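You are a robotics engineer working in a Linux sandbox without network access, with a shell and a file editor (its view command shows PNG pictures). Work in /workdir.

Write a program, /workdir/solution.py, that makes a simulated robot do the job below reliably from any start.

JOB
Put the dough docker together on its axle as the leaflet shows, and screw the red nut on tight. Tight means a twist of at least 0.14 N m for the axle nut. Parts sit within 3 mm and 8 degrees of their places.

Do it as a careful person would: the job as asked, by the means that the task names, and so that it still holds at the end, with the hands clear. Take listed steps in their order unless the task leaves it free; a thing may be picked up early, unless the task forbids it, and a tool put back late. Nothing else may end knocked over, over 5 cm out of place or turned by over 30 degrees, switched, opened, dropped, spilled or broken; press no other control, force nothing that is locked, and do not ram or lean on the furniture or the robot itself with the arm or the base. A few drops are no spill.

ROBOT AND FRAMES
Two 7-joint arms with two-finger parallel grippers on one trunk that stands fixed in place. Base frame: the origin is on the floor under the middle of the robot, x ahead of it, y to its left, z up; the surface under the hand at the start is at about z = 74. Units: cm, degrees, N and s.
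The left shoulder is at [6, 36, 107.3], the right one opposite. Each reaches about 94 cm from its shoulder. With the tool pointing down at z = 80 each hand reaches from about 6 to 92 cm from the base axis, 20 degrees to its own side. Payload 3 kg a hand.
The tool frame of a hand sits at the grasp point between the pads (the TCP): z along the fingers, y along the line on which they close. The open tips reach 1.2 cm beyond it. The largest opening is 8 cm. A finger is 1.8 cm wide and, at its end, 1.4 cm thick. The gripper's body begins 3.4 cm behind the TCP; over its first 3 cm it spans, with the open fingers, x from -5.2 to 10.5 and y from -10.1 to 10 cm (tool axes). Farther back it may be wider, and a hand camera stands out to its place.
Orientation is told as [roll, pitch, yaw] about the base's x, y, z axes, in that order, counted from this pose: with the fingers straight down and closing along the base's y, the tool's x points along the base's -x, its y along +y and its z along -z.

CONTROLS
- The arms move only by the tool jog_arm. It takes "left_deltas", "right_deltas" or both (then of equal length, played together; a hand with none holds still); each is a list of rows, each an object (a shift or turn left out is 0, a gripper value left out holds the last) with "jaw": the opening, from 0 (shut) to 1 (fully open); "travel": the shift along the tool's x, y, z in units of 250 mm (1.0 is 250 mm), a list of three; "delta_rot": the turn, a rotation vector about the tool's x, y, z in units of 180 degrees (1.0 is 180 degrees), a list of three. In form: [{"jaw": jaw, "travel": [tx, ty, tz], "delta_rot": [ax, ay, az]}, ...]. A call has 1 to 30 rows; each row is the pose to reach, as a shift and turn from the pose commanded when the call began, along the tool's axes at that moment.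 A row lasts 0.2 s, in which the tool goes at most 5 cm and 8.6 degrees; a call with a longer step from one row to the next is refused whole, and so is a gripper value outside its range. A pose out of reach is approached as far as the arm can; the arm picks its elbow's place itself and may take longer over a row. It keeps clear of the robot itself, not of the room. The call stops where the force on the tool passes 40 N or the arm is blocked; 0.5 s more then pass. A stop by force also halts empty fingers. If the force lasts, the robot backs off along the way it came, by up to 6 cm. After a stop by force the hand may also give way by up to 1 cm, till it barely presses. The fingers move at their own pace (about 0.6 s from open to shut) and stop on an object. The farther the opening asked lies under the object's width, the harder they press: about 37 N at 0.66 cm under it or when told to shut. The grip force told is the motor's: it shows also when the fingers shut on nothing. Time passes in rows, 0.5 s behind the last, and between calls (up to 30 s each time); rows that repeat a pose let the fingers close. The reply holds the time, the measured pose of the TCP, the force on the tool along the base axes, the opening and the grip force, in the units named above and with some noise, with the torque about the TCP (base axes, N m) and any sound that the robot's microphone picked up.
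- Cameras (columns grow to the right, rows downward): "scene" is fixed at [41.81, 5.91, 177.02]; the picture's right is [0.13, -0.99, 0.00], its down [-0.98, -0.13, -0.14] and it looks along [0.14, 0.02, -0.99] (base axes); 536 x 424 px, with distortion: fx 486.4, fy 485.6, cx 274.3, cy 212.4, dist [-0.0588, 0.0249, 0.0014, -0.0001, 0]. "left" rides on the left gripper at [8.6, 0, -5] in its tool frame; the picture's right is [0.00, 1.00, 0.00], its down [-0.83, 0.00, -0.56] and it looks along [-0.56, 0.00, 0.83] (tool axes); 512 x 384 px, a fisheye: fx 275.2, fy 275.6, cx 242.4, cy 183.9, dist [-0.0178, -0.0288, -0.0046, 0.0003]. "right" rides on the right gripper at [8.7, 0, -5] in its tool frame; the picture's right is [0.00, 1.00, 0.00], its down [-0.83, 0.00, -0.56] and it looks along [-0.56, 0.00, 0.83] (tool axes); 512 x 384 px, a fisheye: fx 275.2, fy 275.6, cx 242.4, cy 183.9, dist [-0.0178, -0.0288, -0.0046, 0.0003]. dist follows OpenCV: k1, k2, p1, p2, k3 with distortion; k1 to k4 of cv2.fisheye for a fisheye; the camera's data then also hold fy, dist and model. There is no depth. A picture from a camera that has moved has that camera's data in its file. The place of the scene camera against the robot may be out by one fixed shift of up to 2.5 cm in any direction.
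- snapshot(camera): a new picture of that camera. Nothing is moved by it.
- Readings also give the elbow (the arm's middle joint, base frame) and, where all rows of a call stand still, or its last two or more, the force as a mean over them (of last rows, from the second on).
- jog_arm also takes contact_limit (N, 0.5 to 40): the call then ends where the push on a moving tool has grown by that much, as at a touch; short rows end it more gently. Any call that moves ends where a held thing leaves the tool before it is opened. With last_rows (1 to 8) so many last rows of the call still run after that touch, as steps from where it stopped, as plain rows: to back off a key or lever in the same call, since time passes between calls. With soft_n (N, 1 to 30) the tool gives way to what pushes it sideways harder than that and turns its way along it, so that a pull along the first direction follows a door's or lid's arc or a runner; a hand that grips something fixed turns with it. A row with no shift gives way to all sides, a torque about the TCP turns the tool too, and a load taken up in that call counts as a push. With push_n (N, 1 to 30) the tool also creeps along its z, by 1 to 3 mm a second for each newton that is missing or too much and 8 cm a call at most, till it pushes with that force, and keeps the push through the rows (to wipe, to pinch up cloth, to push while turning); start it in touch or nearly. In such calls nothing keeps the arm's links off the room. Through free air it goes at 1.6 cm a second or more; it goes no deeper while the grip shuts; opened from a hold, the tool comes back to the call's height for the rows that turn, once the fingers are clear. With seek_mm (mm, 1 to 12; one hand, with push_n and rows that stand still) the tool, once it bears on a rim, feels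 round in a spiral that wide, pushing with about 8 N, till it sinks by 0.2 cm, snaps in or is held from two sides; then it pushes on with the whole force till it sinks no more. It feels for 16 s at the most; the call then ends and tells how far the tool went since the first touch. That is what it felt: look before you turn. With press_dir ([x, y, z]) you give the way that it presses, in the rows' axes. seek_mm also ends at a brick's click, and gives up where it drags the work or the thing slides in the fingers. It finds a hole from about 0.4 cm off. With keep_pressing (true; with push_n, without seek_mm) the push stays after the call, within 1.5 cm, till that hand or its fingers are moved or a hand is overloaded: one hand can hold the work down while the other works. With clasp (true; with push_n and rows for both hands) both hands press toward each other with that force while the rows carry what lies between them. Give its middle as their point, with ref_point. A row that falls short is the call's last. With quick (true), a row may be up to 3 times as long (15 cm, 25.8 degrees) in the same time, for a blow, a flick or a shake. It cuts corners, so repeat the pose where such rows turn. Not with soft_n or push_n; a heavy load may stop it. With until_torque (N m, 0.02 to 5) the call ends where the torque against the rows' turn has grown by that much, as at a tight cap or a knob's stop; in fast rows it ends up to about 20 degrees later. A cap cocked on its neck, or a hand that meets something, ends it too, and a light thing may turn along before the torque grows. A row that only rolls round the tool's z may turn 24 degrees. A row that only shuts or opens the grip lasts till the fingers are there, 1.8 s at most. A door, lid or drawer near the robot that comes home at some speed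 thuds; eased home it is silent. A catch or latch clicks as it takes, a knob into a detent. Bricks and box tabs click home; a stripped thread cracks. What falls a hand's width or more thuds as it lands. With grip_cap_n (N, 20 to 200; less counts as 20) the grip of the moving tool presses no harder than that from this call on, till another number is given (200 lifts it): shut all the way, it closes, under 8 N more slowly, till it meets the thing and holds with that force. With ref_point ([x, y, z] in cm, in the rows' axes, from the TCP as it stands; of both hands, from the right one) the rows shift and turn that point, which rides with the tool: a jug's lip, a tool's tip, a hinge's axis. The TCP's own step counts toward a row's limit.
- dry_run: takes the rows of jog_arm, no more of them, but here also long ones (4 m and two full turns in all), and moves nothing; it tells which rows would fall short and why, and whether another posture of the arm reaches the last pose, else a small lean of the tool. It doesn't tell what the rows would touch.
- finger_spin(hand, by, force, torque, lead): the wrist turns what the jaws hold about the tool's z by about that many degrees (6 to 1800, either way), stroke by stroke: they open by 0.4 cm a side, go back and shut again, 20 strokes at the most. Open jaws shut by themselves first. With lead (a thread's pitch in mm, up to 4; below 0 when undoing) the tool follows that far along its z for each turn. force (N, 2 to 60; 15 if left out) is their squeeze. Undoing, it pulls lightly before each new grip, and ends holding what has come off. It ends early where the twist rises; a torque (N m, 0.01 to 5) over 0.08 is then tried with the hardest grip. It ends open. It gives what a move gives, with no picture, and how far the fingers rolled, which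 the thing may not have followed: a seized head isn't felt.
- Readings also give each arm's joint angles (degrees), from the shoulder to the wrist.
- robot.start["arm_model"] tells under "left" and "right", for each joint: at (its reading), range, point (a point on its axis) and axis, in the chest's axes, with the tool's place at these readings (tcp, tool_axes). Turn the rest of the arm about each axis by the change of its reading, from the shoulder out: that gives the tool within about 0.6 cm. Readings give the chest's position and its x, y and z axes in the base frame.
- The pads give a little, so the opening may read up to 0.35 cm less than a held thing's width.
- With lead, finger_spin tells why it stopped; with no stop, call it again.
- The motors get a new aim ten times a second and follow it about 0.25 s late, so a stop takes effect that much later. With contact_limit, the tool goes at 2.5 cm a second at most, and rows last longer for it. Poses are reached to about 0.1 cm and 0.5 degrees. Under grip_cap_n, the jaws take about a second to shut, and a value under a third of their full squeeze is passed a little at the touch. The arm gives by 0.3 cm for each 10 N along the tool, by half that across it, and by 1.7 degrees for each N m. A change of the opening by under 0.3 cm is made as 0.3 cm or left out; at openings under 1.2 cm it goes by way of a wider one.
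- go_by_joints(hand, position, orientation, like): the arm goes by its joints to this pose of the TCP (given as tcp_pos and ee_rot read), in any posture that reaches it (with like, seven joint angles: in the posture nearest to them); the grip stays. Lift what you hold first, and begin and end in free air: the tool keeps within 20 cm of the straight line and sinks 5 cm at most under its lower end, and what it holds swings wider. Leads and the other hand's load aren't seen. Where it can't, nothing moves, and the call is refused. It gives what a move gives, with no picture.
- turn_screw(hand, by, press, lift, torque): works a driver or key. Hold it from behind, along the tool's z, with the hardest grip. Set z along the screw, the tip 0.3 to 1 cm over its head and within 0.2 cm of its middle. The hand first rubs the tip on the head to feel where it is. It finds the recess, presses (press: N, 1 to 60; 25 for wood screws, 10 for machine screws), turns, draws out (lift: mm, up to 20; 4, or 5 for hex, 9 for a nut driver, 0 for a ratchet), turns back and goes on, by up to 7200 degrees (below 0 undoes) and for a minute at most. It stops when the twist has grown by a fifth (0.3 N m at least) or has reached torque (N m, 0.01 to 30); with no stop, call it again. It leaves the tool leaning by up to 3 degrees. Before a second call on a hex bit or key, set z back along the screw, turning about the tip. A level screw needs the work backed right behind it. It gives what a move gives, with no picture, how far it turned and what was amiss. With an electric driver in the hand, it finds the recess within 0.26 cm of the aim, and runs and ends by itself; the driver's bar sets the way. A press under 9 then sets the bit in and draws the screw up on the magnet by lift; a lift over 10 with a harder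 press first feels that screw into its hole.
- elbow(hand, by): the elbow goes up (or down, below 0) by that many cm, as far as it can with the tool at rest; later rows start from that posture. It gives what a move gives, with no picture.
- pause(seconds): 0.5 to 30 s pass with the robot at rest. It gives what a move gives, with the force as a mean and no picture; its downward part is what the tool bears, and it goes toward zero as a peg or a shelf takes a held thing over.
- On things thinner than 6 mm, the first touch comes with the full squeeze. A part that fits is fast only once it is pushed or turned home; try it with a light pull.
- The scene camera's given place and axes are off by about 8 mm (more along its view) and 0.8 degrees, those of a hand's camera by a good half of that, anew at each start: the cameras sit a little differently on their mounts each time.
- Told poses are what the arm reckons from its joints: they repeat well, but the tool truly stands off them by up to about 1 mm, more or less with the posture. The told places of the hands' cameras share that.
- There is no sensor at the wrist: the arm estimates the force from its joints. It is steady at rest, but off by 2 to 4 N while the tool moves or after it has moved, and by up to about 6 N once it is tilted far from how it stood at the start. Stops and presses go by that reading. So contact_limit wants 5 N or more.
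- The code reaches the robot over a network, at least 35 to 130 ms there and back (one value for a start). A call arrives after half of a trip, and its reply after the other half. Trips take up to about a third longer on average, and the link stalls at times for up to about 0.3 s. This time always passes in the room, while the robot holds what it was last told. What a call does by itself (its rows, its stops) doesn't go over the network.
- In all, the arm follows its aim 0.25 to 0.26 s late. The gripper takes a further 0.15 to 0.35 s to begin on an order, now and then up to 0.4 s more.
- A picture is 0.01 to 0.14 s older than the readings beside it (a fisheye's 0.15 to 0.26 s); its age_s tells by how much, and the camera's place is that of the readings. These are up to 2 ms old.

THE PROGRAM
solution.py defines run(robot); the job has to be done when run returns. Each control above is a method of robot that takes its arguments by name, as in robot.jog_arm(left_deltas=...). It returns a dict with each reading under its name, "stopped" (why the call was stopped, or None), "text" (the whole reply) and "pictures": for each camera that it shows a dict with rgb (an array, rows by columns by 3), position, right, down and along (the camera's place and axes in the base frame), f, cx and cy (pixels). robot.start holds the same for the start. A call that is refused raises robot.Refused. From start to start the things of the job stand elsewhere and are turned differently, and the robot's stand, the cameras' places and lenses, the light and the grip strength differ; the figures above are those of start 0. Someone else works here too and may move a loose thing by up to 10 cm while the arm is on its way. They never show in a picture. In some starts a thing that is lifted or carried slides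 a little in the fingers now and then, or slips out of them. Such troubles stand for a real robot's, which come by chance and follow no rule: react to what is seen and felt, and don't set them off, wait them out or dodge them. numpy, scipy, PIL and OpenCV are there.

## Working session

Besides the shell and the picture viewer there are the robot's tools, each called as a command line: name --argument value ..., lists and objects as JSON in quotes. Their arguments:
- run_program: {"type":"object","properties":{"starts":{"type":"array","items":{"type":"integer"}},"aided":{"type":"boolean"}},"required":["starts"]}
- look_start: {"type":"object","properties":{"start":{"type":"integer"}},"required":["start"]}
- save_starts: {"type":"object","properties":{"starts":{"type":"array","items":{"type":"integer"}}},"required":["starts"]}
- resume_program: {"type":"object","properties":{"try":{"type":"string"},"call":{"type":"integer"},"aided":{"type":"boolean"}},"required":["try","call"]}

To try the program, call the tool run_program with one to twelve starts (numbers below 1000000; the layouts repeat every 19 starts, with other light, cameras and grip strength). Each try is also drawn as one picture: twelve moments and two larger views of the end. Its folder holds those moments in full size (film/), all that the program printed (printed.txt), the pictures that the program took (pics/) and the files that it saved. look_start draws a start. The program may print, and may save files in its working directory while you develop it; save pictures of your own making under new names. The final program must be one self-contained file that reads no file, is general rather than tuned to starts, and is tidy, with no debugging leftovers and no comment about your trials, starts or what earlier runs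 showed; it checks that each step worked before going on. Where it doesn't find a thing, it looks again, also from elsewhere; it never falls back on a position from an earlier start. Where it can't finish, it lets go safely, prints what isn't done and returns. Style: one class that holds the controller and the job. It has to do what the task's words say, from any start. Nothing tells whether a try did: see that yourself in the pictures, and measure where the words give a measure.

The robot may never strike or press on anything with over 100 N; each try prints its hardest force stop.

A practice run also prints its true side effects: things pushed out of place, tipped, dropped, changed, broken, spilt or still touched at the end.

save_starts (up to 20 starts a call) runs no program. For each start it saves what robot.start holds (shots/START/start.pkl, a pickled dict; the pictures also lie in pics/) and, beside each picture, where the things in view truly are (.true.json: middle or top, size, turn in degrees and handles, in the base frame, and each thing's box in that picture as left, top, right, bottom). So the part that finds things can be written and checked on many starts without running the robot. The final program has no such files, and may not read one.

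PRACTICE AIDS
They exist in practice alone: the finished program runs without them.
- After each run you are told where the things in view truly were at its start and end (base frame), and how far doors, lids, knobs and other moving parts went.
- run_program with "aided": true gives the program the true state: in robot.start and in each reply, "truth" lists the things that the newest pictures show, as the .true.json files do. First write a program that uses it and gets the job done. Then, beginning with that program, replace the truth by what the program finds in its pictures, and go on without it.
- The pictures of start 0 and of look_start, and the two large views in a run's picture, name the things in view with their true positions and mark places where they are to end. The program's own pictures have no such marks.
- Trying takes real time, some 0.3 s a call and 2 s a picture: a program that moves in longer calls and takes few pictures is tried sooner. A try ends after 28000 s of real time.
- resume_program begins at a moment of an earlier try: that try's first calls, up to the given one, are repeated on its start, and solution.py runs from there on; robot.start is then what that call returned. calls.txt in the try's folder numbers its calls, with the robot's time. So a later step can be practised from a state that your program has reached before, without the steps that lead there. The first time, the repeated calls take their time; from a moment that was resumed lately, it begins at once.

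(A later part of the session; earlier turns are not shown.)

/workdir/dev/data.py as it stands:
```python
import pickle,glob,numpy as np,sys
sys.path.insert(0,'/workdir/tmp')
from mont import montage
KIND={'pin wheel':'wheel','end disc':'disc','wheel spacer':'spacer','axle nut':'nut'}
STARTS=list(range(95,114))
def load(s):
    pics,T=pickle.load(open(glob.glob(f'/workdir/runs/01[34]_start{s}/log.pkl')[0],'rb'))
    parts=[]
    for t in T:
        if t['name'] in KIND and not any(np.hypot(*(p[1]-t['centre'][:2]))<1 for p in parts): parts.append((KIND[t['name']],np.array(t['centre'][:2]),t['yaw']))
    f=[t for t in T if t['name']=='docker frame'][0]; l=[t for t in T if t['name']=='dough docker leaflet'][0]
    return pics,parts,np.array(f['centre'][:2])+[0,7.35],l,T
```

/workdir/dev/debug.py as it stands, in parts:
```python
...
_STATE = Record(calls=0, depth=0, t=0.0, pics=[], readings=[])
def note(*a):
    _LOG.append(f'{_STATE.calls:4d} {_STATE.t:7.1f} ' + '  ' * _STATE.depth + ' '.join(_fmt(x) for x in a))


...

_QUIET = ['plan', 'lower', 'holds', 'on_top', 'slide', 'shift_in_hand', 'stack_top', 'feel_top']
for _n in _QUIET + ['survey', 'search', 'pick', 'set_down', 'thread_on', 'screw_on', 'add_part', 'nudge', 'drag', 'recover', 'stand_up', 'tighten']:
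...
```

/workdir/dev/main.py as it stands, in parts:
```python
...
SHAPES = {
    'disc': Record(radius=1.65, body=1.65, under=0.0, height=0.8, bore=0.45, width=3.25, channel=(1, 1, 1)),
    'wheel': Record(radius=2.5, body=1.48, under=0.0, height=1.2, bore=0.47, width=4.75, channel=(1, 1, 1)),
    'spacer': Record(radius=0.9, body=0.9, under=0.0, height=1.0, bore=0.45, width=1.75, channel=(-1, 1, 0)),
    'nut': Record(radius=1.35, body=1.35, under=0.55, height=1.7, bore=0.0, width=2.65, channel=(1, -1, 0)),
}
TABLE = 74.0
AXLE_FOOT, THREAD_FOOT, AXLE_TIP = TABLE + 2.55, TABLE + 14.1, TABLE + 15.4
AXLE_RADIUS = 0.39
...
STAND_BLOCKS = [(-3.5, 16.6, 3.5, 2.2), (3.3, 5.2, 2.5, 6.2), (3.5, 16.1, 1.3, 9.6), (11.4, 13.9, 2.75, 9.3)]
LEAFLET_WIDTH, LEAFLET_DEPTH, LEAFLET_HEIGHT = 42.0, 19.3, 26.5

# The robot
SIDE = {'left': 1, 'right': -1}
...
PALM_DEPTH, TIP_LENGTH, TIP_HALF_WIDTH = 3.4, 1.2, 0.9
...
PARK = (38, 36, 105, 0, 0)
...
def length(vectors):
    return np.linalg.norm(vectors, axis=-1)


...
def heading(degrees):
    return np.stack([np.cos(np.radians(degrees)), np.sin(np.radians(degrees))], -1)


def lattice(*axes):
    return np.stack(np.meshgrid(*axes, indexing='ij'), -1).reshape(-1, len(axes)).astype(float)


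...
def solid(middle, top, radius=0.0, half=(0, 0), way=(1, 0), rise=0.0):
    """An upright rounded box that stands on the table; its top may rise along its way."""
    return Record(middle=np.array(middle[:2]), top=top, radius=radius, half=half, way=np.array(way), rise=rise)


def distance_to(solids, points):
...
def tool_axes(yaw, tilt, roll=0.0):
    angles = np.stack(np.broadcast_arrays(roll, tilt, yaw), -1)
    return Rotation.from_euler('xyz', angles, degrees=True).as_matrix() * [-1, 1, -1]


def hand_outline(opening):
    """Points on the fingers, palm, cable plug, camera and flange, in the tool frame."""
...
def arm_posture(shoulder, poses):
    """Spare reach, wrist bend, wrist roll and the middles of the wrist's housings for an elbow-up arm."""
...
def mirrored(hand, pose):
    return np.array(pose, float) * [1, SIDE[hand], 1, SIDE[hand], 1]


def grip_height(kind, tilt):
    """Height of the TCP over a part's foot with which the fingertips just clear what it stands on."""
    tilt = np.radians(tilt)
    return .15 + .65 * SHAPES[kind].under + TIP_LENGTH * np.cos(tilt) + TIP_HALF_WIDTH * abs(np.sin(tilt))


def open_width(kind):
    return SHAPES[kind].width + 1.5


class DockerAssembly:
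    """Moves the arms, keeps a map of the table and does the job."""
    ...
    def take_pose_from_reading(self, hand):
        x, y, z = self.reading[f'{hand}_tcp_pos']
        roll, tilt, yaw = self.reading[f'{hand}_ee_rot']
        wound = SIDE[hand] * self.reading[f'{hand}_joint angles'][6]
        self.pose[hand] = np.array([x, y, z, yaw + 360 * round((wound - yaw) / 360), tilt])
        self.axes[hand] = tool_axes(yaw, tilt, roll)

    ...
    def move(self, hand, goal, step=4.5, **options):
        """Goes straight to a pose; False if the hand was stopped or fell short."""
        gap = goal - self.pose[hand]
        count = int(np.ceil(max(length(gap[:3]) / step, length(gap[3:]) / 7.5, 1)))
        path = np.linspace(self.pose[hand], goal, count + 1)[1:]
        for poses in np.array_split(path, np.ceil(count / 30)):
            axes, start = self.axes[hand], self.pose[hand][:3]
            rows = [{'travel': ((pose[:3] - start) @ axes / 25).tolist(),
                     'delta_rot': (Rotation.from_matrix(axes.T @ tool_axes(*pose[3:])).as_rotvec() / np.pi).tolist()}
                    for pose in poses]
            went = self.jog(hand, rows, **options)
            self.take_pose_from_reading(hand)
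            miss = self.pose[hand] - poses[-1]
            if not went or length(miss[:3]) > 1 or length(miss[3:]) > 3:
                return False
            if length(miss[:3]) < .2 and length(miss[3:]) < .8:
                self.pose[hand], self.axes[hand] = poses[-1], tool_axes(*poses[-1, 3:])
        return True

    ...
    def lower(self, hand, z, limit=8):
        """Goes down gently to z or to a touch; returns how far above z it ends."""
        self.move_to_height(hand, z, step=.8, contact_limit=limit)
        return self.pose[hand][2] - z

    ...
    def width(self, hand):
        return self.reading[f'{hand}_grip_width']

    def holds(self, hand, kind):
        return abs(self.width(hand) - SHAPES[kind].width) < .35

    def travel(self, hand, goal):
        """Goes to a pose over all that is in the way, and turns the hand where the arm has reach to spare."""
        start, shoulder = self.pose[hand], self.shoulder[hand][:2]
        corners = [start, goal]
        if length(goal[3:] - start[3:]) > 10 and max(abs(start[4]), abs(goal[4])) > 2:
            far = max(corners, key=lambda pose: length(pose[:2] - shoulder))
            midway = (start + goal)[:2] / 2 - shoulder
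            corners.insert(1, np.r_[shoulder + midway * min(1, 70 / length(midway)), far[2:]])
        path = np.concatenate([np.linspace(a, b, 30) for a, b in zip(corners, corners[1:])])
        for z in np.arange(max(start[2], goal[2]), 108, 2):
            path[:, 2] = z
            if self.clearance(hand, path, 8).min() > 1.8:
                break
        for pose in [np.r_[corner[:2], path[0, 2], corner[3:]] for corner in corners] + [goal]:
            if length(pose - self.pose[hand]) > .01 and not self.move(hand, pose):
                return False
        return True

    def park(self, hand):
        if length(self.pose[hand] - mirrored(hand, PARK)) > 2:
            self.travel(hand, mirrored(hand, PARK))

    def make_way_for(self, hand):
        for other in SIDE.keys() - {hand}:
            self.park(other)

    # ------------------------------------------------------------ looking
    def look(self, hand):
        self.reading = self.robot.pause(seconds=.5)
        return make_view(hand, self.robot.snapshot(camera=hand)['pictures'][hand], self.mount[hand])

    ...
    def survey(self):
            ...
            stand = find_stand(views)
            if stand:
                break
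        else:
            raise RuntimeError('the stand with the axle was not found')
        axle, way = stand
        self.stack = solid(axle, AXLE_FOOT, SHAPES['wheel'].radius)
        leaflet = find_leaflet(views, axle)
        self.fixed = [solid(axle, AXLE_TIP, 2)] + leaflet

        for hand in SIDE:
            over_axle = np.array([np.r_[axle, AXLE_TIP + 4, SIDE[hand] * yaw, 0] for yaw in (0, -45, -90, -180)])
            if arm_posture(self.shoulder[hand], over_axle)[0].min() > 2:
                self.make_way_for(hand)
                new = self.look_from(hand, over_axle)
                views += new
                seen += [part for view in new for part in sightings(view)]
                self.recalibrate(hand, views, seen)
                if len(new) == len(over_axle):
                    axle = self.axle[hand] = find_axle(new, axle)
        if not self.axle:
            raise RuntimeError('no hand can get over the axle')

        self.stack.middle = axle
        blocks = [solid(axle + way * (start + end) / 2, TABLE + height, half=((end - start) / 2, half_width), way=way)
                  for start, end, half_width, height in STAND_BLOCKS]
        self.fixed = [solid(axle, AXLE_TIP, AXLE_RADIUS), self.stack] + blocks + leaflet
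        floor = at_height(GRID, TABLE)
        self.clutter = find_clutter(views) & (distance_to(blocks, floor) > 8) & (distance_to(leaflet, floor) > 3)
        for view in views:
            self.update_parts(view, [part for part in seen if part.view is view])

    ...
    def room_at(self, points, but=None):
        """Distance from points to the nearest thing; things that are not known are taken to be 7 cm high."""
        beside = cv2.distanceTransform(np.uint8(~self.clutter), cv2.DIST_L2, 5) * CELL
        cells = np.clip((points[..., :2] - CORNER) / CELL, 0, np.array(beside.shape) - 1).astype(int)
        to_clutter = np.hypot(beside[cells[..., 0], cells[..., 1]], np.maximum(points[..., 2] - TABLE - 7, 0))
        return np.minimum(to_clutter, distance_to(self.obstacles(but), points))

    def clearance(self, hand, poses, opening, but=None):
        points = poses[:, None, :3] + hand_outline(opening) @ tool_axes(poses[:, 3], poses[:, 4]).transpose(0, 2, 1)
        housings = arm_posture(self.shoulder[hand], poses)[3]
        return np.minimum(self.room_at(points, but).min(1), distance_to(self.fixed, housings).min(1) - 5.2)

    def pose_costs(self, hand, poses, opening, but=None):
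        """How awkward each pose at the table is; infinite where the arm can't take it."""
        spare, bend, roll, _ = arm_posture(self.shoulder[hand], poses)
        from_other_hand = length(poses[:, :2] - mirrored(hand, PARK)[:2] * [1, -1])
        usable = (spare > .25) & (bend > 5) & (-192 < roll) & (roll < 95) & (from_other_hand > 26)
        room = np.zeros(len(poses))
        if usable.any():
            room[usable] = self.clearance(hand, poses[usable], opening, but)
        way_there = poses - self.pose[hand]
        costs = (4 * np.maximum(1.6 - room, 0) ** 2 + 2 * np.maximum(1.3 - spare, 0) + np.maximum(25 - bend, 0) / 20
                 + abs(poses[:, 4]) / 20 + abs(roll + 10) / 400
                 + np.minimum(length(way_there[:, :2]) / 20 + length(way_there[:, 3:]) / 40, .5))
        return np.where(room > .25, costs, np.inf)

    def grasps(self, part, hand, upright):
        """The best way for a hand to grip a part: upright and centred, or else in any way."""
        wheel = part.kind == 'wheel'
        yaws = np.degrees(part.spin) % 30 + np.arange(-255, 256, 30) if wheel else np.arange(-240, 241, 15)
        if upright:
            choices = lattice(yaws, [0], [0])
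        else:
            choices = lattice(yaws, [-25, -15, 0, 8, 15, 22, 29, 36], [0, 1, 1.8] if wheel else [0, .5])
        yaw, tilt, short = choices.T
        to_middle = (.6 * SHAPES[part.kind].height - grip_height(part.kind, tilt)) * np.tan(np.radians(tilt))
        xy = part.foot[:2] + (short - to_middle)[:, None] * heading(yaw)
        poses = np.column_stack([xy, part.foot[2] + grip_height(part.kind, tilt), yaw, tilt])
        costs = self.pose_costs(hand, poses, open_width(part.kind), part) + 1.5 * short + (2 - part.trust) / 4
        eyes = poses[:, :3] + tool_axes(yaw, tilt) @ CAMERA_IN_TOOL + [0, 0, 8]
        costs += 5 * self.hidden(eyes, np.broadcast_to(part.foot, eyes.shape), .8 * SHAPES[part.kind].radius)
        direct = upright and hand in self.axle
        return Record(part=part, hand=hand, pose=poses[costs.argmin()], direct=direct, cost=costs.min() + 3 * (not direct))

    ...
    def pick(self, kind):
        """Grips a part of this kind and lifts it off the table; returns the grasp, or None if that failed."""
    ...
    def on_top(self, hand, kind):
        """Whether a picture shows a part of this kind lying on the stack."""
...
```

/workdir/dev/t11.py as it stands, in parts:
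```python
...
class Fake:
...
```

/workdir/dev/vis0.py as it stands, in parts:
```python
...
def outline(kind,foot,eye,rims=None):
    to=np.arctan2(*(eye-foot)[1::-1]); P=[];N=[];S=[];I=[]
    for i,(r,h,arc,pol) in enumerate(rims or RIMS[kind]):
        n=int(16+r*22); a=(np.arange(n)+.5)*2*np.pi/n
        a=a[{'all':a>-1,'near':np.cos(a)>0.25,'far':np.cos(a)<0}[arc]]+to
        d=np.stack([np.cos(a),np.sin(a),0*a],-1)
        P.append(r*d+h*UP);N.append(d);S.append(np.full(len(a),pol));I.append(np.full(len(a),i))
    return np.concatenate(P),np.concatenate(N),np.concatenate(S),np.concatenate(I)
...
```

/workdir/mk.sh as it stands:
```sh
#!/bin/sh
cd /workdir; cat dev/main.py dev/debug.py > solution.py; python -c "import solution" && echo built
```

```bash
cd /workdir/dev; export OMP_NUM_THREADS=1 OPENBLAS_NUM_THREADS=1; cat > t14.py <<'EOF'
from t11 import *
from multiprocessing import Pool
def mk(A,stack):
    j=DockerAssembly(Fake()); axle=np.array(A); way=np.array([0,-1.])
    j.stack=solid(axle,AXLE_FOOT+stack,2.5)
    blocks = [solid(axle + way * (start + end) / 2, TABLE + height, half=((end - start) / 2, half_width), way=way) for start, end, half_width, height in STAND_BLOCKS]
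    lf=[solid(axle+[29,-6], TABLE + LEAFLET_HEIGHT / 2 + .5, way=heading(0), half=(LEAFLET_DEPTH / 2, LEAFLET_WIDTH / 2 + .5), rise=LEAFLET_HEIGHT / LEAFLET_DEPTH)]
    j.fixed = [solid(axle, AXLE_TIP, AXLE_RADIUS), j.stack] + blocks + lf
    return j
def best(j,kind,xy,drag):
    b=-1
    for hand in SIDE:
        if drag: sh=[0,.7,1.3] if kind=='spacer' else [0,1,2]
        else: sh=[0,.5,1] if kind=='wheel' else [0,.5]
        ch=lattice(np.arange(-240,241,15),[-35,-28,-20,-10,0,10,18,25,32,40],sh); yaw,tilt,short=ch.T; short=short*np.sign(tilt)*(-1)
        if drag: t=np.radians(tilt); to_middle=-(1.2*np.sin(t)-.9*np.cos(t)*np.sign(t))
        else: to_middle = (.6 * SHAPES[kind].height - grip_height(kind, tilt)) * np.tan(np.radians(tilt))
        p = xy + (-short - to_middle)[:, None] * heading(yaw)
        poses = np.column_stack([p, TABLE + grip_height(kind, tilt)+drag*(SHAPES[kind].height-.15), yaw, tilt])
        spare,bend,roll,H=arm_posture(j.shoulder[hand],poses)
        ok=(spare>.25)&(roll>-198)&(roll<105)&(bend>5)
        if not ok.any(): continue
        P=poses[ok]
        pts = P[:, None, :3] + hand_outline(0 if drag else open_width(kind)) @ tool_axes(P[:, 3], P[:, 4]).transpose(0, 2, 1)
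        room=np.minimum(distance_to(j.fixed,pts).min(1),distance_to(j.fixed,H[ok]).min(1)-5.2)
        room=np.minimum(room,pts[:,36:,2].min(1)-TABLE)
        b=max(b,room.max())
        if b>1: break
    return b
def job(a):
    A,kind,drag=a; j=mk(A,6); xs=np.arange(-9,22,1.5); ys=np.arange(-27,13,3.); out=[]
    for x in xs[::-1]:
        row=''
        for y in ys[::-1]:
            xy=np.array(A)+[x,y]
            if distance_to(j.fixed,np.r_[xy,TABLE][None])[0]<SHAPES[kind].radius: row+=' #'; continue
            b=best(j,kind,xy,drag); row+=' '+('X' if b<.2 else 'o' if b<.7 else '.')
        out.append(row)
    return out
if __name__=='__main__':
    for A in [(63.3,6),(73.3,1)]:
        R=Pool(2).map(job,[(A,k,d) for k in ('spacer','wheel') for d in (0,1)])
        print(A,'spacer grip | spacer drag | wheel grip | wheel drag')
        for x,r in zip(np.arange(-9,22,1.5)[::-1],zip(*R)): print('%5.1f'%x,'   |'.join(r))
EOF
time python t14.py
```

```text
(63.3, 6) spacer grip | spacer drag | wheel grip | wheel drag
 21.0  # # # # # # # # # # # # # #   | # # # # # # # # # # # # # #   | # # # # # # # # # # # # # #   | # # # # # # # # # # # # # #
 19.5  # # # # # # # # # # # # # #   | # # # # # # # # # # # # # #   | # # # # # # # # # # # # # #   | # # # # # # # # # # # # # #
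 18.0  . . o X X X o . . . . . . .   | . . . . . . . . . . . . . .   | # # # # # # # # # # # # # #   | # # # # # # # # # # # # # #
 16.5  . . . o o o . . . . . . . .   | . . . . . . . . . . . . . .   | . . . o o o . . . . . . . .   | . . . . . . . . . . . . . .
 15.0  . . . . o . . . . . . . . .   | . . . . . . . . . . . . . .   | . . . . o . . . . . . . . .   | . . . . . . . . . . . . . .
 13.5  . . . . . . . . . . . . . .   | . . . . . . . . . . . . . .   | . . . . . . . . . . . . . .   | . . . . . . . . . . . . . .
 12.0  . . . . . . . . . . . . . .   | . . . . . . . . . . . . . .   | . . . . . . . . . . . . . .   | . . . . . . . . . . . . . .
 10.5  . . . . . . . . . . . . . .   | . . . . . . . . . . . . . .   | . . . . . . . . . . . . . .   | . . . . . . . . . . . . . .
  9.0  . . . . . . . . . . . . . .   | . . . . . . . . . . . . . .   | . . . . . . . . . . . . . .   | . . . . . . . . . . . . . .
  7.5  . . . . . . o . . . . . . .   | . . . . . . . . . . . . . .   | . . . . . . o . . . . . . .   | . . . . . . . . . . . . . .
  6.0  . . . . . . o . . . . . . .   | . . . . . . . . . . . . . .   | . . . . o o o o o . . . . .   | . . . . . . . . . . . . . .
  4.5  . . . . o o X o o o . . . .   | . . . . o o o o o . . . . .   | . . . # # # # # # # # . . .   | . . . # # # # # # # # . . .
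  3.0  . . . # # # # # # # . . . .   | . . . # # # # # # # . . . .   | . . . # # # # # # # # . . .   | . . . # # # # # # # # . . .
  1.5  . . . # # # # # # # . . . .   | . . . # # # # # # # . . . .   | . . . # # # # # # # # . . .   | . . . # # # # # # # # . . .
  0.0  . . . # # # # # # # . . . .   | . . . # # # # # # # . . . .   | . . . # # # # # # # # . . .   | . . . # # # # # # # # . . .
 -1.5  . . . # # # # # # # . . . .   | . . . # # # # # # # . . . .   | . . . # # # # # # # # . . .   | . . . # # # # # # # # . . .
 -3.0  . . . # # # # # # # . . . .   | . . . # # # # # # # . . . .   | . . . # # # # # # # # . . .   | . . . # # # # # # # # . . .
 -4.5  . . . . o . o . . . . . . .   | . . . . . . . . . . . . . .   | . . . # # # # # # # # . . .   | . . . # # # # # # # # . . .
 -6.0  . . . . . . . . . . . . . .   | . . . . . . . . . . . . . .   | . . . . . . . . . . . . . .   | . . . . . . . . . . . . . .
 -7.5  . . . . . . . . . . . . . .   | . . . . . . . . . . . . . .   | . . . . . . . . . . . . . .   | . . . . . . . . . . . . . .
 -9.0  . . . . . . . . . . . . . .   | . . . . . . . . . . . . . .   | . . . . . . . . . . . . . .   | . . . . . . . . . . . . . .
(73.3, 1) spacer grip | spacer drag | wheel grip | wheel drag
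 21.0  # # # # # # # # # # # # # #   | # # # # # # # # # # # # # #   | # # # # # # # # # # # # # #   | # # # # # # # # # # # # # #
 19.5  # # # # # # # # # # # # # #   | # # # # # # # # # # # # # #   | # # # # # # # # # # # # # #   | # # # # # # # # # # # # # #
 18.0  . . X X X X X X X o o . . .   | . . X X X X X X . . . . . .   | # # # # # # # # # # # # # #   | # # # # # # # # # # # # # #
 16.5  . . . . X X X X . . . . . .   | . . . . X X X . . . . . . .   | . . . . X X X o . . . . . .   | . . . . X X . . . . . . . .
 15.0  . . . . X X . . . . . . . .   | . . . . . X . . . . . . . .   | . . . . X o . . . . . . . .   | . . . . . . . . . . . . . .
 13.5  . . . . . o . . . . . . . .   | . . . . . . . . . . . . . .   | . . . . . . . . . . . . . .   | . . . . . . . . . . . . . .
 12.0  . . . . . . . . . . . . . .   | . . . . . . . . . . . . . .   | . . . . . . . . . . . . . .   | . . . . . . . . . . . . . .
 10.5  . . . . o o . . o . . . . .   | . . . . . . . . . . . . . .   | . . . . o o . . o . . . . .   | . . . . . . . . . . . . . .
  9.0  . . . . X X o o o . . . . .   | . . . . X o . . . . . . . .   | . . . . X X o o o . . . . .   | . . . . X o . . . . . . . .
  7.5  . . . . X X X X X . . . . .   | . . . . X X o o o . . . . .   | . . . X X X X X X o . . . .   | . . . . X X o o o . . . . .
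  6.0  . . . X X X X X X X . . . .   | . . . . X X X X X . . . . .   | . . . o X X X X X X . . . .   | . . . . X X X X o . . . . .
  4.5  . . . X X X X X X X . . . .   | . . . X X X X X X X . . . .   | . . . # # # # # # # # . . .   | . . . # # # # # # # # . . .
  3.0  . . . # # # # # # # . . . .   | . . . # # # # # # # . . . .   | . . . # # # # # # # # . . .   | . . . # # # # # # # # . . .
  1.5  . . . # # # # # # # . . . .   | . . . # # # # # # # . . . .   | . . . # # # # # # # # . . .   | . . . # # # # # # # # . . .
  0.0  . . . # # # # # # # . . . .   | . . . # # # # # # # . . . .   | . . . # # # # # # # # . . .   | . . . # # # # # # # # . . .
 -1.5  . . . # # # # # # # . . . .   | . . . # # # # # # # . . . .   | . . . # # # # # # # # . . .   | . . . # # # # # # # # . . .
 -3.0  . . . # # # # # # # . . . .   | . . . # # # # # # # . . . .   | . . . # # # # # # # # . . .   | . . . # # # # # # # # . . .
 -4.5  . . . . o . . . . . . . . .   | . . . . . . . . . . . . . .   | . . . # # # # # # # # . . .   | . . . # # # # # # # # . . .
 -6.0  . . . . . . . . . . . . . .   | . . . . . . . . . . . . . .   | . . . . . . . . . . . . . .   | . . . . . . . . . . . . . .
 -7.5  . . . . . . . . . . . . . .   | . . . . . . . . . . . . . .   | . . . . . . . . . . . . . .   | . . . . . . . . . . . . . .
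 -9.0  . . . . . . . . . . . . . .   | . . . . . . . . . . . . . .   | . . . . . . . . . . . . . .   | . . . . . . . . . . . . . .
real	0m44.791s
user	1m19.155s
sys	0m5.626s
```

```bash
cd /workdir/dev; python - <<'EOF'
s=open('main.py').read()
def rep(a,b):
    global s
    assert s.count(a)==1,(s.count(a),a)
    s=s.replace(a,b)
rep('''LEAFLET_WIDTH, LEAFLET_DEPTH, LEAFLET_HEIGHT = 42.0, 19.3, 26.5
''','''LEAFLET_WIDTH, LEAFLET_DEPTH, LEAFLET_HEIGHT = 42.0, 19.3, 26.5
WALL_BEHIND, WALL_BESIDE = 40.0, 49.5
''')
a=s.index("    def travel(self, hand, goal):"); b=s.index("    def park(self, hand):")
s=s[:a]+'''    def straighten(self, hand):
        """Brings the elbow back over the line from shoulder to hand, from which every turn makes it drift."""
        joints, pose = self.reading[f'{hand}_joint angles'], self.pose[hand]
        if abs(joints[2]) > 8 + abs(pose[4]) / 2:
            roll = arm_posture(self.shoulder[hand], pose[None])[2][0]
            like = np.array([roll - SIDE[hand] * pose[3], joints[1], 0, joints[3], 0, joints[5], roll])
            try:
                self.reading = self.robot.go_by_joints(hand=hand, position=pose[:3].tolist(), like=like.tolist(),
                                                       orientation=[0, float(pose[4]), float((pose[3] + 180) % 360 - 180)])
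            except self.robot.Refused:
                self.reading = self.robot.elbow(hand=hand, by=10)
            self.take_pose_from_reading(hand)

    def travel(self, hand, goal):
        """Goes to a pose over all that is in the way, and turns the hand where the arm has reach to spare."""
        start, shoulder = self.pose[hand], self.shoulder[hand][:2]
        corners = [start, goal]
        if length(goal[3:] - start[3:]) > 10 and max(abs(start[4]), abs(goal[4])) > 2:
            midway = (start + goal)[:2] / 2 - shoulder
            midway = shoulder + midway * min(1, 68 / length(midway))
            corners[1:1] = [np.r_[midway, pose[2:]] for pose in corners]
        path = np.concatenate([np.linspace(a, b, 25) for a, b in zip(corners, corners[1:])])
        worth = {}
        for z in max(start[2], goal[2]) + np.arange(0, 26, 2):
            path[:, 2] = z
            overreach = max(-arm_posture(self.shoulder[hand], path)[0].min(), 0)
            worth[z] = min(self.clearance(hand, path, 8).min(), 3) - overreach
            if worth[z] == 3 or z > 104:
                break
        z = max(worth, key=worth.get)
        for corner in corners:
            if not self.move(hand, np.r_[corner[:2], z, corner[3:]]):
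                return False
            self.straighten(hand)
        return self.move(hand, goal)

'''+s[b:]
rep('''        gap = goal - self.pose[hand]
''','''        gap = goal - self.pose[hand]
        if length(gap) < .01:
            return True
''')
rep('''        if length(self.pose[hand] - mirrored(hand, PARK)) > 2:
            self.travel(hand, mirrored(hand, PARK))

    def make_way_for(self, hand):
        for other in SIDE.keys() - {hand}:
            self.park(other)
''','''        pose = mirrored(hand, PARK)
        return length(self.pose[hand] - pose) < 2 or self.travel(hand, pose) or self.travel(hand, pose)

    def make_way_for(self, hand):
        if not self.park('right' if hand == 'left' else 'left'):
            raise RuntimeError('an arm is stuck')
''')
rep('''        self.fixed = [solid(axle, AXLE_TIP, 2)] + leaflet
''','''        walls = [solid(axle + middle, 200, half=half) for middle, half in
                 [((WALL_BEHIND + 50, 0), (50, 100)), ((0, WALL_BESIDE + 50), (100, 50))]]
        self.fixed = [solid(axle, AXLE_TIP, 1)] + leaflet + walls
''')
rep('''+ blocks + leaflet
        floor''','''+ blocks + leaflet + walls
        floor''')
rep('''        wheel = part.kind == 'wheel'
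        yaws = np.degrees(part.spin) % 30 + np.arange(-255, 256, 30) if wheel else np.arange(-240, 241, 15)
        if upright:
            choices = lattice(yaws, [0], [0])
        else:
            choices = lattice(yaws, [-25, -15, 0, 8, 15, 22, 29, 36], [0, 1, 1.8] if wheel else [0, .5])
        yaw, tilt, short = choices.T
        to_middle = (.6 * SHAPES[part.kind].height - grip_height(part.kind, tilt)) * np.tan(np.radians(tilt))
        xy = part.foot[:2] + (short - to_middle)[:, None] * heading(yaw)
        poses = np.column_stack([xy, part.foot[2] + grip_height(part.kind, tilt), yaw, tilt])
        costs = self.pose_costs(hand, poses, open_width(part.kind), part) + 1.5 * short + (2 - part.trust) / 4
''','''        wheel = part.kind == 'wheel'
        between_pins = wheel * (np.degrees(part.spin) % 30 + 15)
        if upright:
            yaw, tilt, short = lattice(between_pins + np.arange(-270, 241, 30 if wheel else 10), [0], [0]).T
        else:
            yaw, tilt, short = lattice(between_pins + np.arange(-270, 241, 10), range(-35, 41, 5), [-.45, 0, .45]).T
        to_middle = (.6 * SHAPES[part.kind].height - grip_height(part.kind, tilt)) * np.tan(np.radians(tilt))
        xy = part.foot[:2] + (short - to_middle)[:, None] * heading(yaw)
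        poses = np.column_stack([xy, part.foot[2] + grip_height(part.kind, tilt), yaw, tilt])
        costs = (self.pose_costs(hand, poses, open_width(part.kind), part) + 3 * abs(short) + (2 - part.trust) / 4
                 + wheel * abs(np.sin(np.radians(yaw - between_pins) * 6)) / 2)
''')
rep('''        usable = (spare > .25) & (bend > 5) & (-192 < roll) & (roll < 95) & (from_other_hand > 26)
''','''        usable = (spare > .25) & (bend > 5) & (-195 < roll) & (roll < 100) & (from_other_hand > 26)
''')
rep('''        return np.minimum(self.room_at(points, but).min(1), distance_to(self.fixed, housings).min(1) - 5.2)
''','''        over_table = points[:, points.shape[1] // 8:, 2].min(1) - TABLE
        return np.min([self.room_at(points, but).min(1), over_table, distance_to(self.fixed, housings).min(1) - 5.2], 0)
''')
open('main.py','w').write(s)
import numpy as np
EOF
python - <<'EOF'
from main import *
o=hand_outline(4); print(o.shape); print(o[44:50], len(o)//8)
EOF
```

```text
(338, 3)
[[ -1.1         -4.6         -1.8       ]
 [  1.1         -2.          -1.8       ]
 [  1.1         -3.3         -1.8       ]
 [  1.1         -4.6         -1.8       ]
 [ -2.         -10.4         -3.4       ]
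 [ -2.          -9.40952381  -3.4       ]] 42
```

```bash
cd /workdir/dev; export OMP_NUM_THREADS=1 OPENBLAS_NUM_THREADS=1; python - <<'EOF'
s=open('main.py').read()
def rep(a,b):
    global s
    assert s.count(a)==1,(s.count(a),a)
    s=s.replace(a,b)
rep('''        points = poses[:, None, :3] + hand_outline(opening) @ tool_axes(poses[:, 3], poses[:, 4]).transpose(0, 2, 1)
''','''        outline = hand_outline(opening)
        points = poses[:, None, :3] + outline @ tool_axes(poses[:, 3], poses[:, 4]).transpose(0, 2, 1)
''')
rep("points[:, points.shape[1] // 8:, 2]","points[:, outline[:, 2] <= -PALM_DEPTH, 2]")
open('main.py','w').write(s)
s=open('debug.py').read()
rep('''_QUIET = [''','''def _peek(name):
    f = getattr(DockerAssembly, name)

    def g(self, hand, *a):
        self.look(hand)
        truth, tcp = _STATE.readings[-1][4].get('truth'), self.pose[hand][:3]
        if truth:
            t = min([t for t in truth if t['name'] in ('pin wheel', 'end disc', 'wheel spacer', 'axle nut')], key=lambda t: length(np.array(t['centre']) - tcp))
            note('HELD', t['name'], 'centre-tcp', np.array(t['centre']) - tcp, 'tilt', t.get('tilt'), 'w', self.width(hand))
        return f(self, hand, *a)
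    setattr(DockerAssembly, name, g)


_peek('thread_on')
_peek('screw_on')
_QUIET = [''')
open('debug.py','w').write(s)
EOF
python t11.py; cat > ../sum.sh <<'EOF'
#!/bin/sh
# anomalies of a run
for d in /workdir/runs/$1_start*; do echo "== ${d##*/}"; grep -v "= plan\|> pick\|> add_part\|= lower.*-> -\?0.0.$\|= holds.*-> True\|= on_top.*True\|< thread_on True\|> thread_on\|< pick.*direct=True cost=[01]\|> survey\|parts \[\|> set_down\|! go_by_joints [a-z]*  pos\|finger_spin [a-z]*  pos\|screw_on\|mount\|tilt 0.0 w\|tilt 1.0 w\|tilt None" $d/log.txt | sed 's/the force on the tool changed by as much as was asked/touch/; s/row [0-9]* ([a-z]* hand): //; s/  */ /g' | cut -c1-${2:-170}; done
EOF
chmod +x ../sum.sh; ../mk.sh
```

```text
95 12 [-0.9 -1. ] [ 0. -1.] t 3.6 0.7 ['left', 'right']
    spacer [54.2 -7.1] left [  53.8   -7.4   75.6 -140.    25. ] direct False cost 6.8 room 0.9 spare [15.3] bend [42.7] t 0.8
96 13 [ 0.5 -1.2] [ 0. -1.] t 4.5 0.8 ['left', 'right']
    spacer [76.5 -9.3] right [ 76.5  -9.3  75.3 -20.    0. ] direct True cost 3.3 room 0.8 spare [4.4] bend [62.1] t 0.0
    spacer [69.  -2.1] right [ 69.4  -2.   75.6 190.  -20. ] direct False cost 8.5 room 0.7 spare [1.] bend [93.1] t 0.8
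97 12 [ 0.4 -0.3] [ 0. -1.] t 3.9 0.6 ['left', 'right']
    spacer [ 84.8 -14.4] right [ 84.6 -14.4  75.5  20.  -10. ] direct False cost 4.0 room 2.3 spare [1.4] bend [59.1] t 0.2
    wheel [77.9  1.8] left [  77.9    1.8   75.3 -157.7    0. ] direct True cost 2.9 room 1.6 spare [0.3] bend [76.5] t 0.0
    disc [84.2 13.4] left [ 84.   13.5  75.5 -30.  -10. ] direct False cost 4.3 room 1.6 spare [1.7] bend [58.4] t 0.2
98 12 [ 1.2 -0.7] [ 0. -1.] t 3.7 0.8 ['left', 'right']
    spacer [ 69.  -17.8] right [ 69.  -17.8  75.3 100.    0. ] direct True cost 4.2 room 0.7 spare [14.1] bend [46.1] t 0.4
99 12 [ 1.2 -0.1] [ 0. -1.] t 3.4 0.5 ['left', 'right']
    spacer [80.2  5.7] left [ 80.2   5.8  75.4 -20.   -5. ] direct False cost 3.8 room 1.7 spare [1.4] bend [65.] t 0.3
100 12 [-0.8  0.7] [ 0. -1.] t 4.4 0.8 ['left', 'right']
    wheel [85.2 22. ] left [ 85.   22.   75.5 -13.6 -10. ] direct False cost 4.0 room 4.5 spare [2.7] bend [55.] t 0.7
    wheel [85.5 -9.4] right [ 85.2  -9.5  75.6 182.2  20. ] direct False cost 5.0 room 1.4 spare [1.8] bend [46.6] t 0.5
    spacer [ 66.7 -12.9] left [ 66.3 -13.   75.6  10.  -25. ] direct False cost 5.3 room 1.3 spare [6.5] bend [39.1] t 0.7
    wheel [85.9 -1. ] right [ 85.4  -1.3  75.6 209.3  30. ] direct False cost 9.6 room 0.8 spare [0.8] bend [37.5] t 0.1
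101 12 [0.2 0.6] [ 0. -1.] t 4.2 0.8 ['left', 'right']
    nut [ 70.5 -15.8] right [ 70.5 -15.8  75.7 120.    0. ] direct True cost 4.1 room 0.7 spare [12.1] bend [49.1] t 0.5
102 12 [-0.7 -0.5] [ 0. -1.] t 3.5 0.9 ['left', 'right']
    wheel [76.4  0.2] left [76.4  0.2 75.3 27.9  0. ] direct True cost 4.3 room 0.8 spare [0.8] bend [73.] t 0.7
    wheel [91.2 24.4] left [ 90.6  25.1  75.6 -48.2 -30. ] direct False cost 8.8 room 1.3 spare [0.5] bend [48.3] t 0.1
103 12 [-0.1  1.1] [ 0. -1.] t 4.4 1.1 ['left', 'right']
104 12 [ 0.5 -0.4] [ 0. -1.] t 4.0 0.6 ['left', 'right']
    spacer [61.1 -9.4] right [ 61.3  -9.7  75.6 120.  -20. ] direct False cost 4.8 room 1.5 spare [17.2] bend [45.5] t 0.7
    wheel [ 68.9 -16.9] right [ 69.  -16.7  75.5  66.   10. ] direct False cost 4.1 room 1.9 spare [11.5] bend [57.4] t 0.6
    nut [70.7 14.7] left [  70.8   14.7   75.8 -190.    -5. ] direct False cost 4.3 room 1.4 spare [9.8] bend [58.2] t 0.5
105 12 [0.8 1.2] [ 0. -1.] t 5.3 1.2 ['left', 'right']
    wheel [90.  35.1] left [ 89.7  35.1  75.6 -16.8 -20. ] direct False cost 4.5 room 3.2 spare [1.6] bend [47.2] t 0.1
    disc [80.7 -2.3] right [ 80.4  -2.2  75.5 160.   15. ] direct False cost 4.6 room 2.0 spare [1.3] bend [58.8] t 0.2
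106 12 [0.7 0.4] [ 0. -1.] t 4.3 0.9 ['left', 'right']
    disc [80.3  6.9] left [  80.2    6.8   75.4 -160.     5. ] direct False cost 4.3 room 1.4 spare [1.3] bend [66.7] t 1.2
    spacer [77.5 -0.8] right [ 77.5  -0.8  75.4 190.    5. ] direct False cost 4.1 room 1.6 spare [1.7] bend [63.9] t 0.5
    disc [ 78.6 -25.7] right [ 78.7 -25.4  75.5  70.   15. ] direct False cost 4.6 room 1.7 spare [3.7] bend [72.4] t 0.4
    nut [60.9 -0.5] left [ 60.8  -0.5  75.8 -10.  -10. ] direct False cost 4.2 room 1.4 spare [16.6] bend [32.3] t 0.8
107 12 [0.6 1. ] [ 0. -1.] t 3.7 0.9 ['left', 'right']
    disc [71.2 -0.3] right [ 71.2  -0.3  75.3 160.    0. ] direct True cost 3.5 room 0.8 spare [5.4] bend [59.9] t 0.0
    nut [69.5 15.8] left [  69.6   15.8   75.8 -180.   -10. ] direct False cost 4.5 room 1.5 spare [9.7] bend [63.5] t 0.5
108 12 [1.  0.6] [ 0. -1.] t 4.7 0.5 ['left', 'right']
    disc [71.3 -5.7] right [ 71.3  -5.7  75.3 150.    0. ] direct True cost 3.3 room 0.8 spare [7.7] bend [55.7] t 0.1
    spacer [ 57.6 -11.7] left [ 57.2 -11.8  75.6  10.  -20. ] direct False cost 4.7 room 1.6 spare [12.9] bend [34.1] t 0.8
    disc [57.3 -5.1] left [ 56.6  -5.2  75.6  10.  -30. ] direct False cost 6.0 room 1.3 spare [19.] bend [16.6] t 0.6
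109 13 [ 0.  -0.7] [ 0. -1.] t 4.2 0.9 ['left', 'right']
    wheel [59.7  4.4] left [ 59.7   4.4  75.3 -28.1   0. ] direct True cost 3.1 room 0.8 spare [17.2] bend [41.9] t 0.0
    spacer [ 69.5 -13.9] right [ 69.6 -14.4  75.6 100.  -25. ] direct False cost 5.4 room 1.3 spare [12.9] bend [45.3] t 0.7
    wheel [83.9 -6.8] right [ 83.7  -6.9  75.5  29.  -15. ] direct False cost 4.3 room 1.9 spare [1.4] bend [53.4] t 0.2
110 12 [-0.7  0.5] [ 0. -1.] t 4.0 1.1 ['left', 'right']
    spacer [71.5  5.9] left [  71.5    5.9   75.3 -160.     0. ] direct True cost 4.4 room 0.7 spare [7.7] bend [55.7] t 0.6
    wheel [70.1 13.1] left [  70.3   13.    75.5 -198.9  -15. ] direct False cost 7.3 room 0.9 spare [6.1] bend [75.1] t 0.5
111 12 [1.4 0. ] [ 0. -1.] t 4.2 0.9 ['left', 'right']
    spacer [ 59.7 -29.3] right [ 59.7 -29.3  75.3  90.    0. ] direct True cost 3.8 room 0.7 spare [25.2] bend [32.5] t 0.0
    wheel [ 70.6 -16.3] right [ 70.6 -16.3  75.3 163.4   0. ] direct True cost 4.0 room 0.7 spare [12.1] bend [48.8] t 0.5
112 12 [ 0.7 -0.5] [ 0. -1.] t 4.3 0.7 ['left', 'right']
    spacer [54.8  1.9] right [ 54.7   1.9  75.5  10.  -10. ] direct False cost 4.1 room 1.7 spare [20.5] bend [27.5] t 2.0
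    spacer [67.8 -2.8] right [ 68.6  -2.8  75.6 180.  -20. ] direct False cost 11.8 room 0.4 spare [2.4] bend [86.8] t 0.8
113 12 [1.3 0. ] [ 0. -1.] t 4.9 1.4 ['left', 'right']
    spacer [ 71.5 -13.6] right [ 71.5 -13.6  75.3 130.    0. ] direct True cost 3.6 room 0.8 spare [10.5] bend [51.1] t 0.0
    spacer [70.5 -5.1] right [ 70.8  -5.1  75.5 170.  -15. ] direct False cost 4.7 room 1.4 spare [3.6] bend [77.8] t 0.8
built
```

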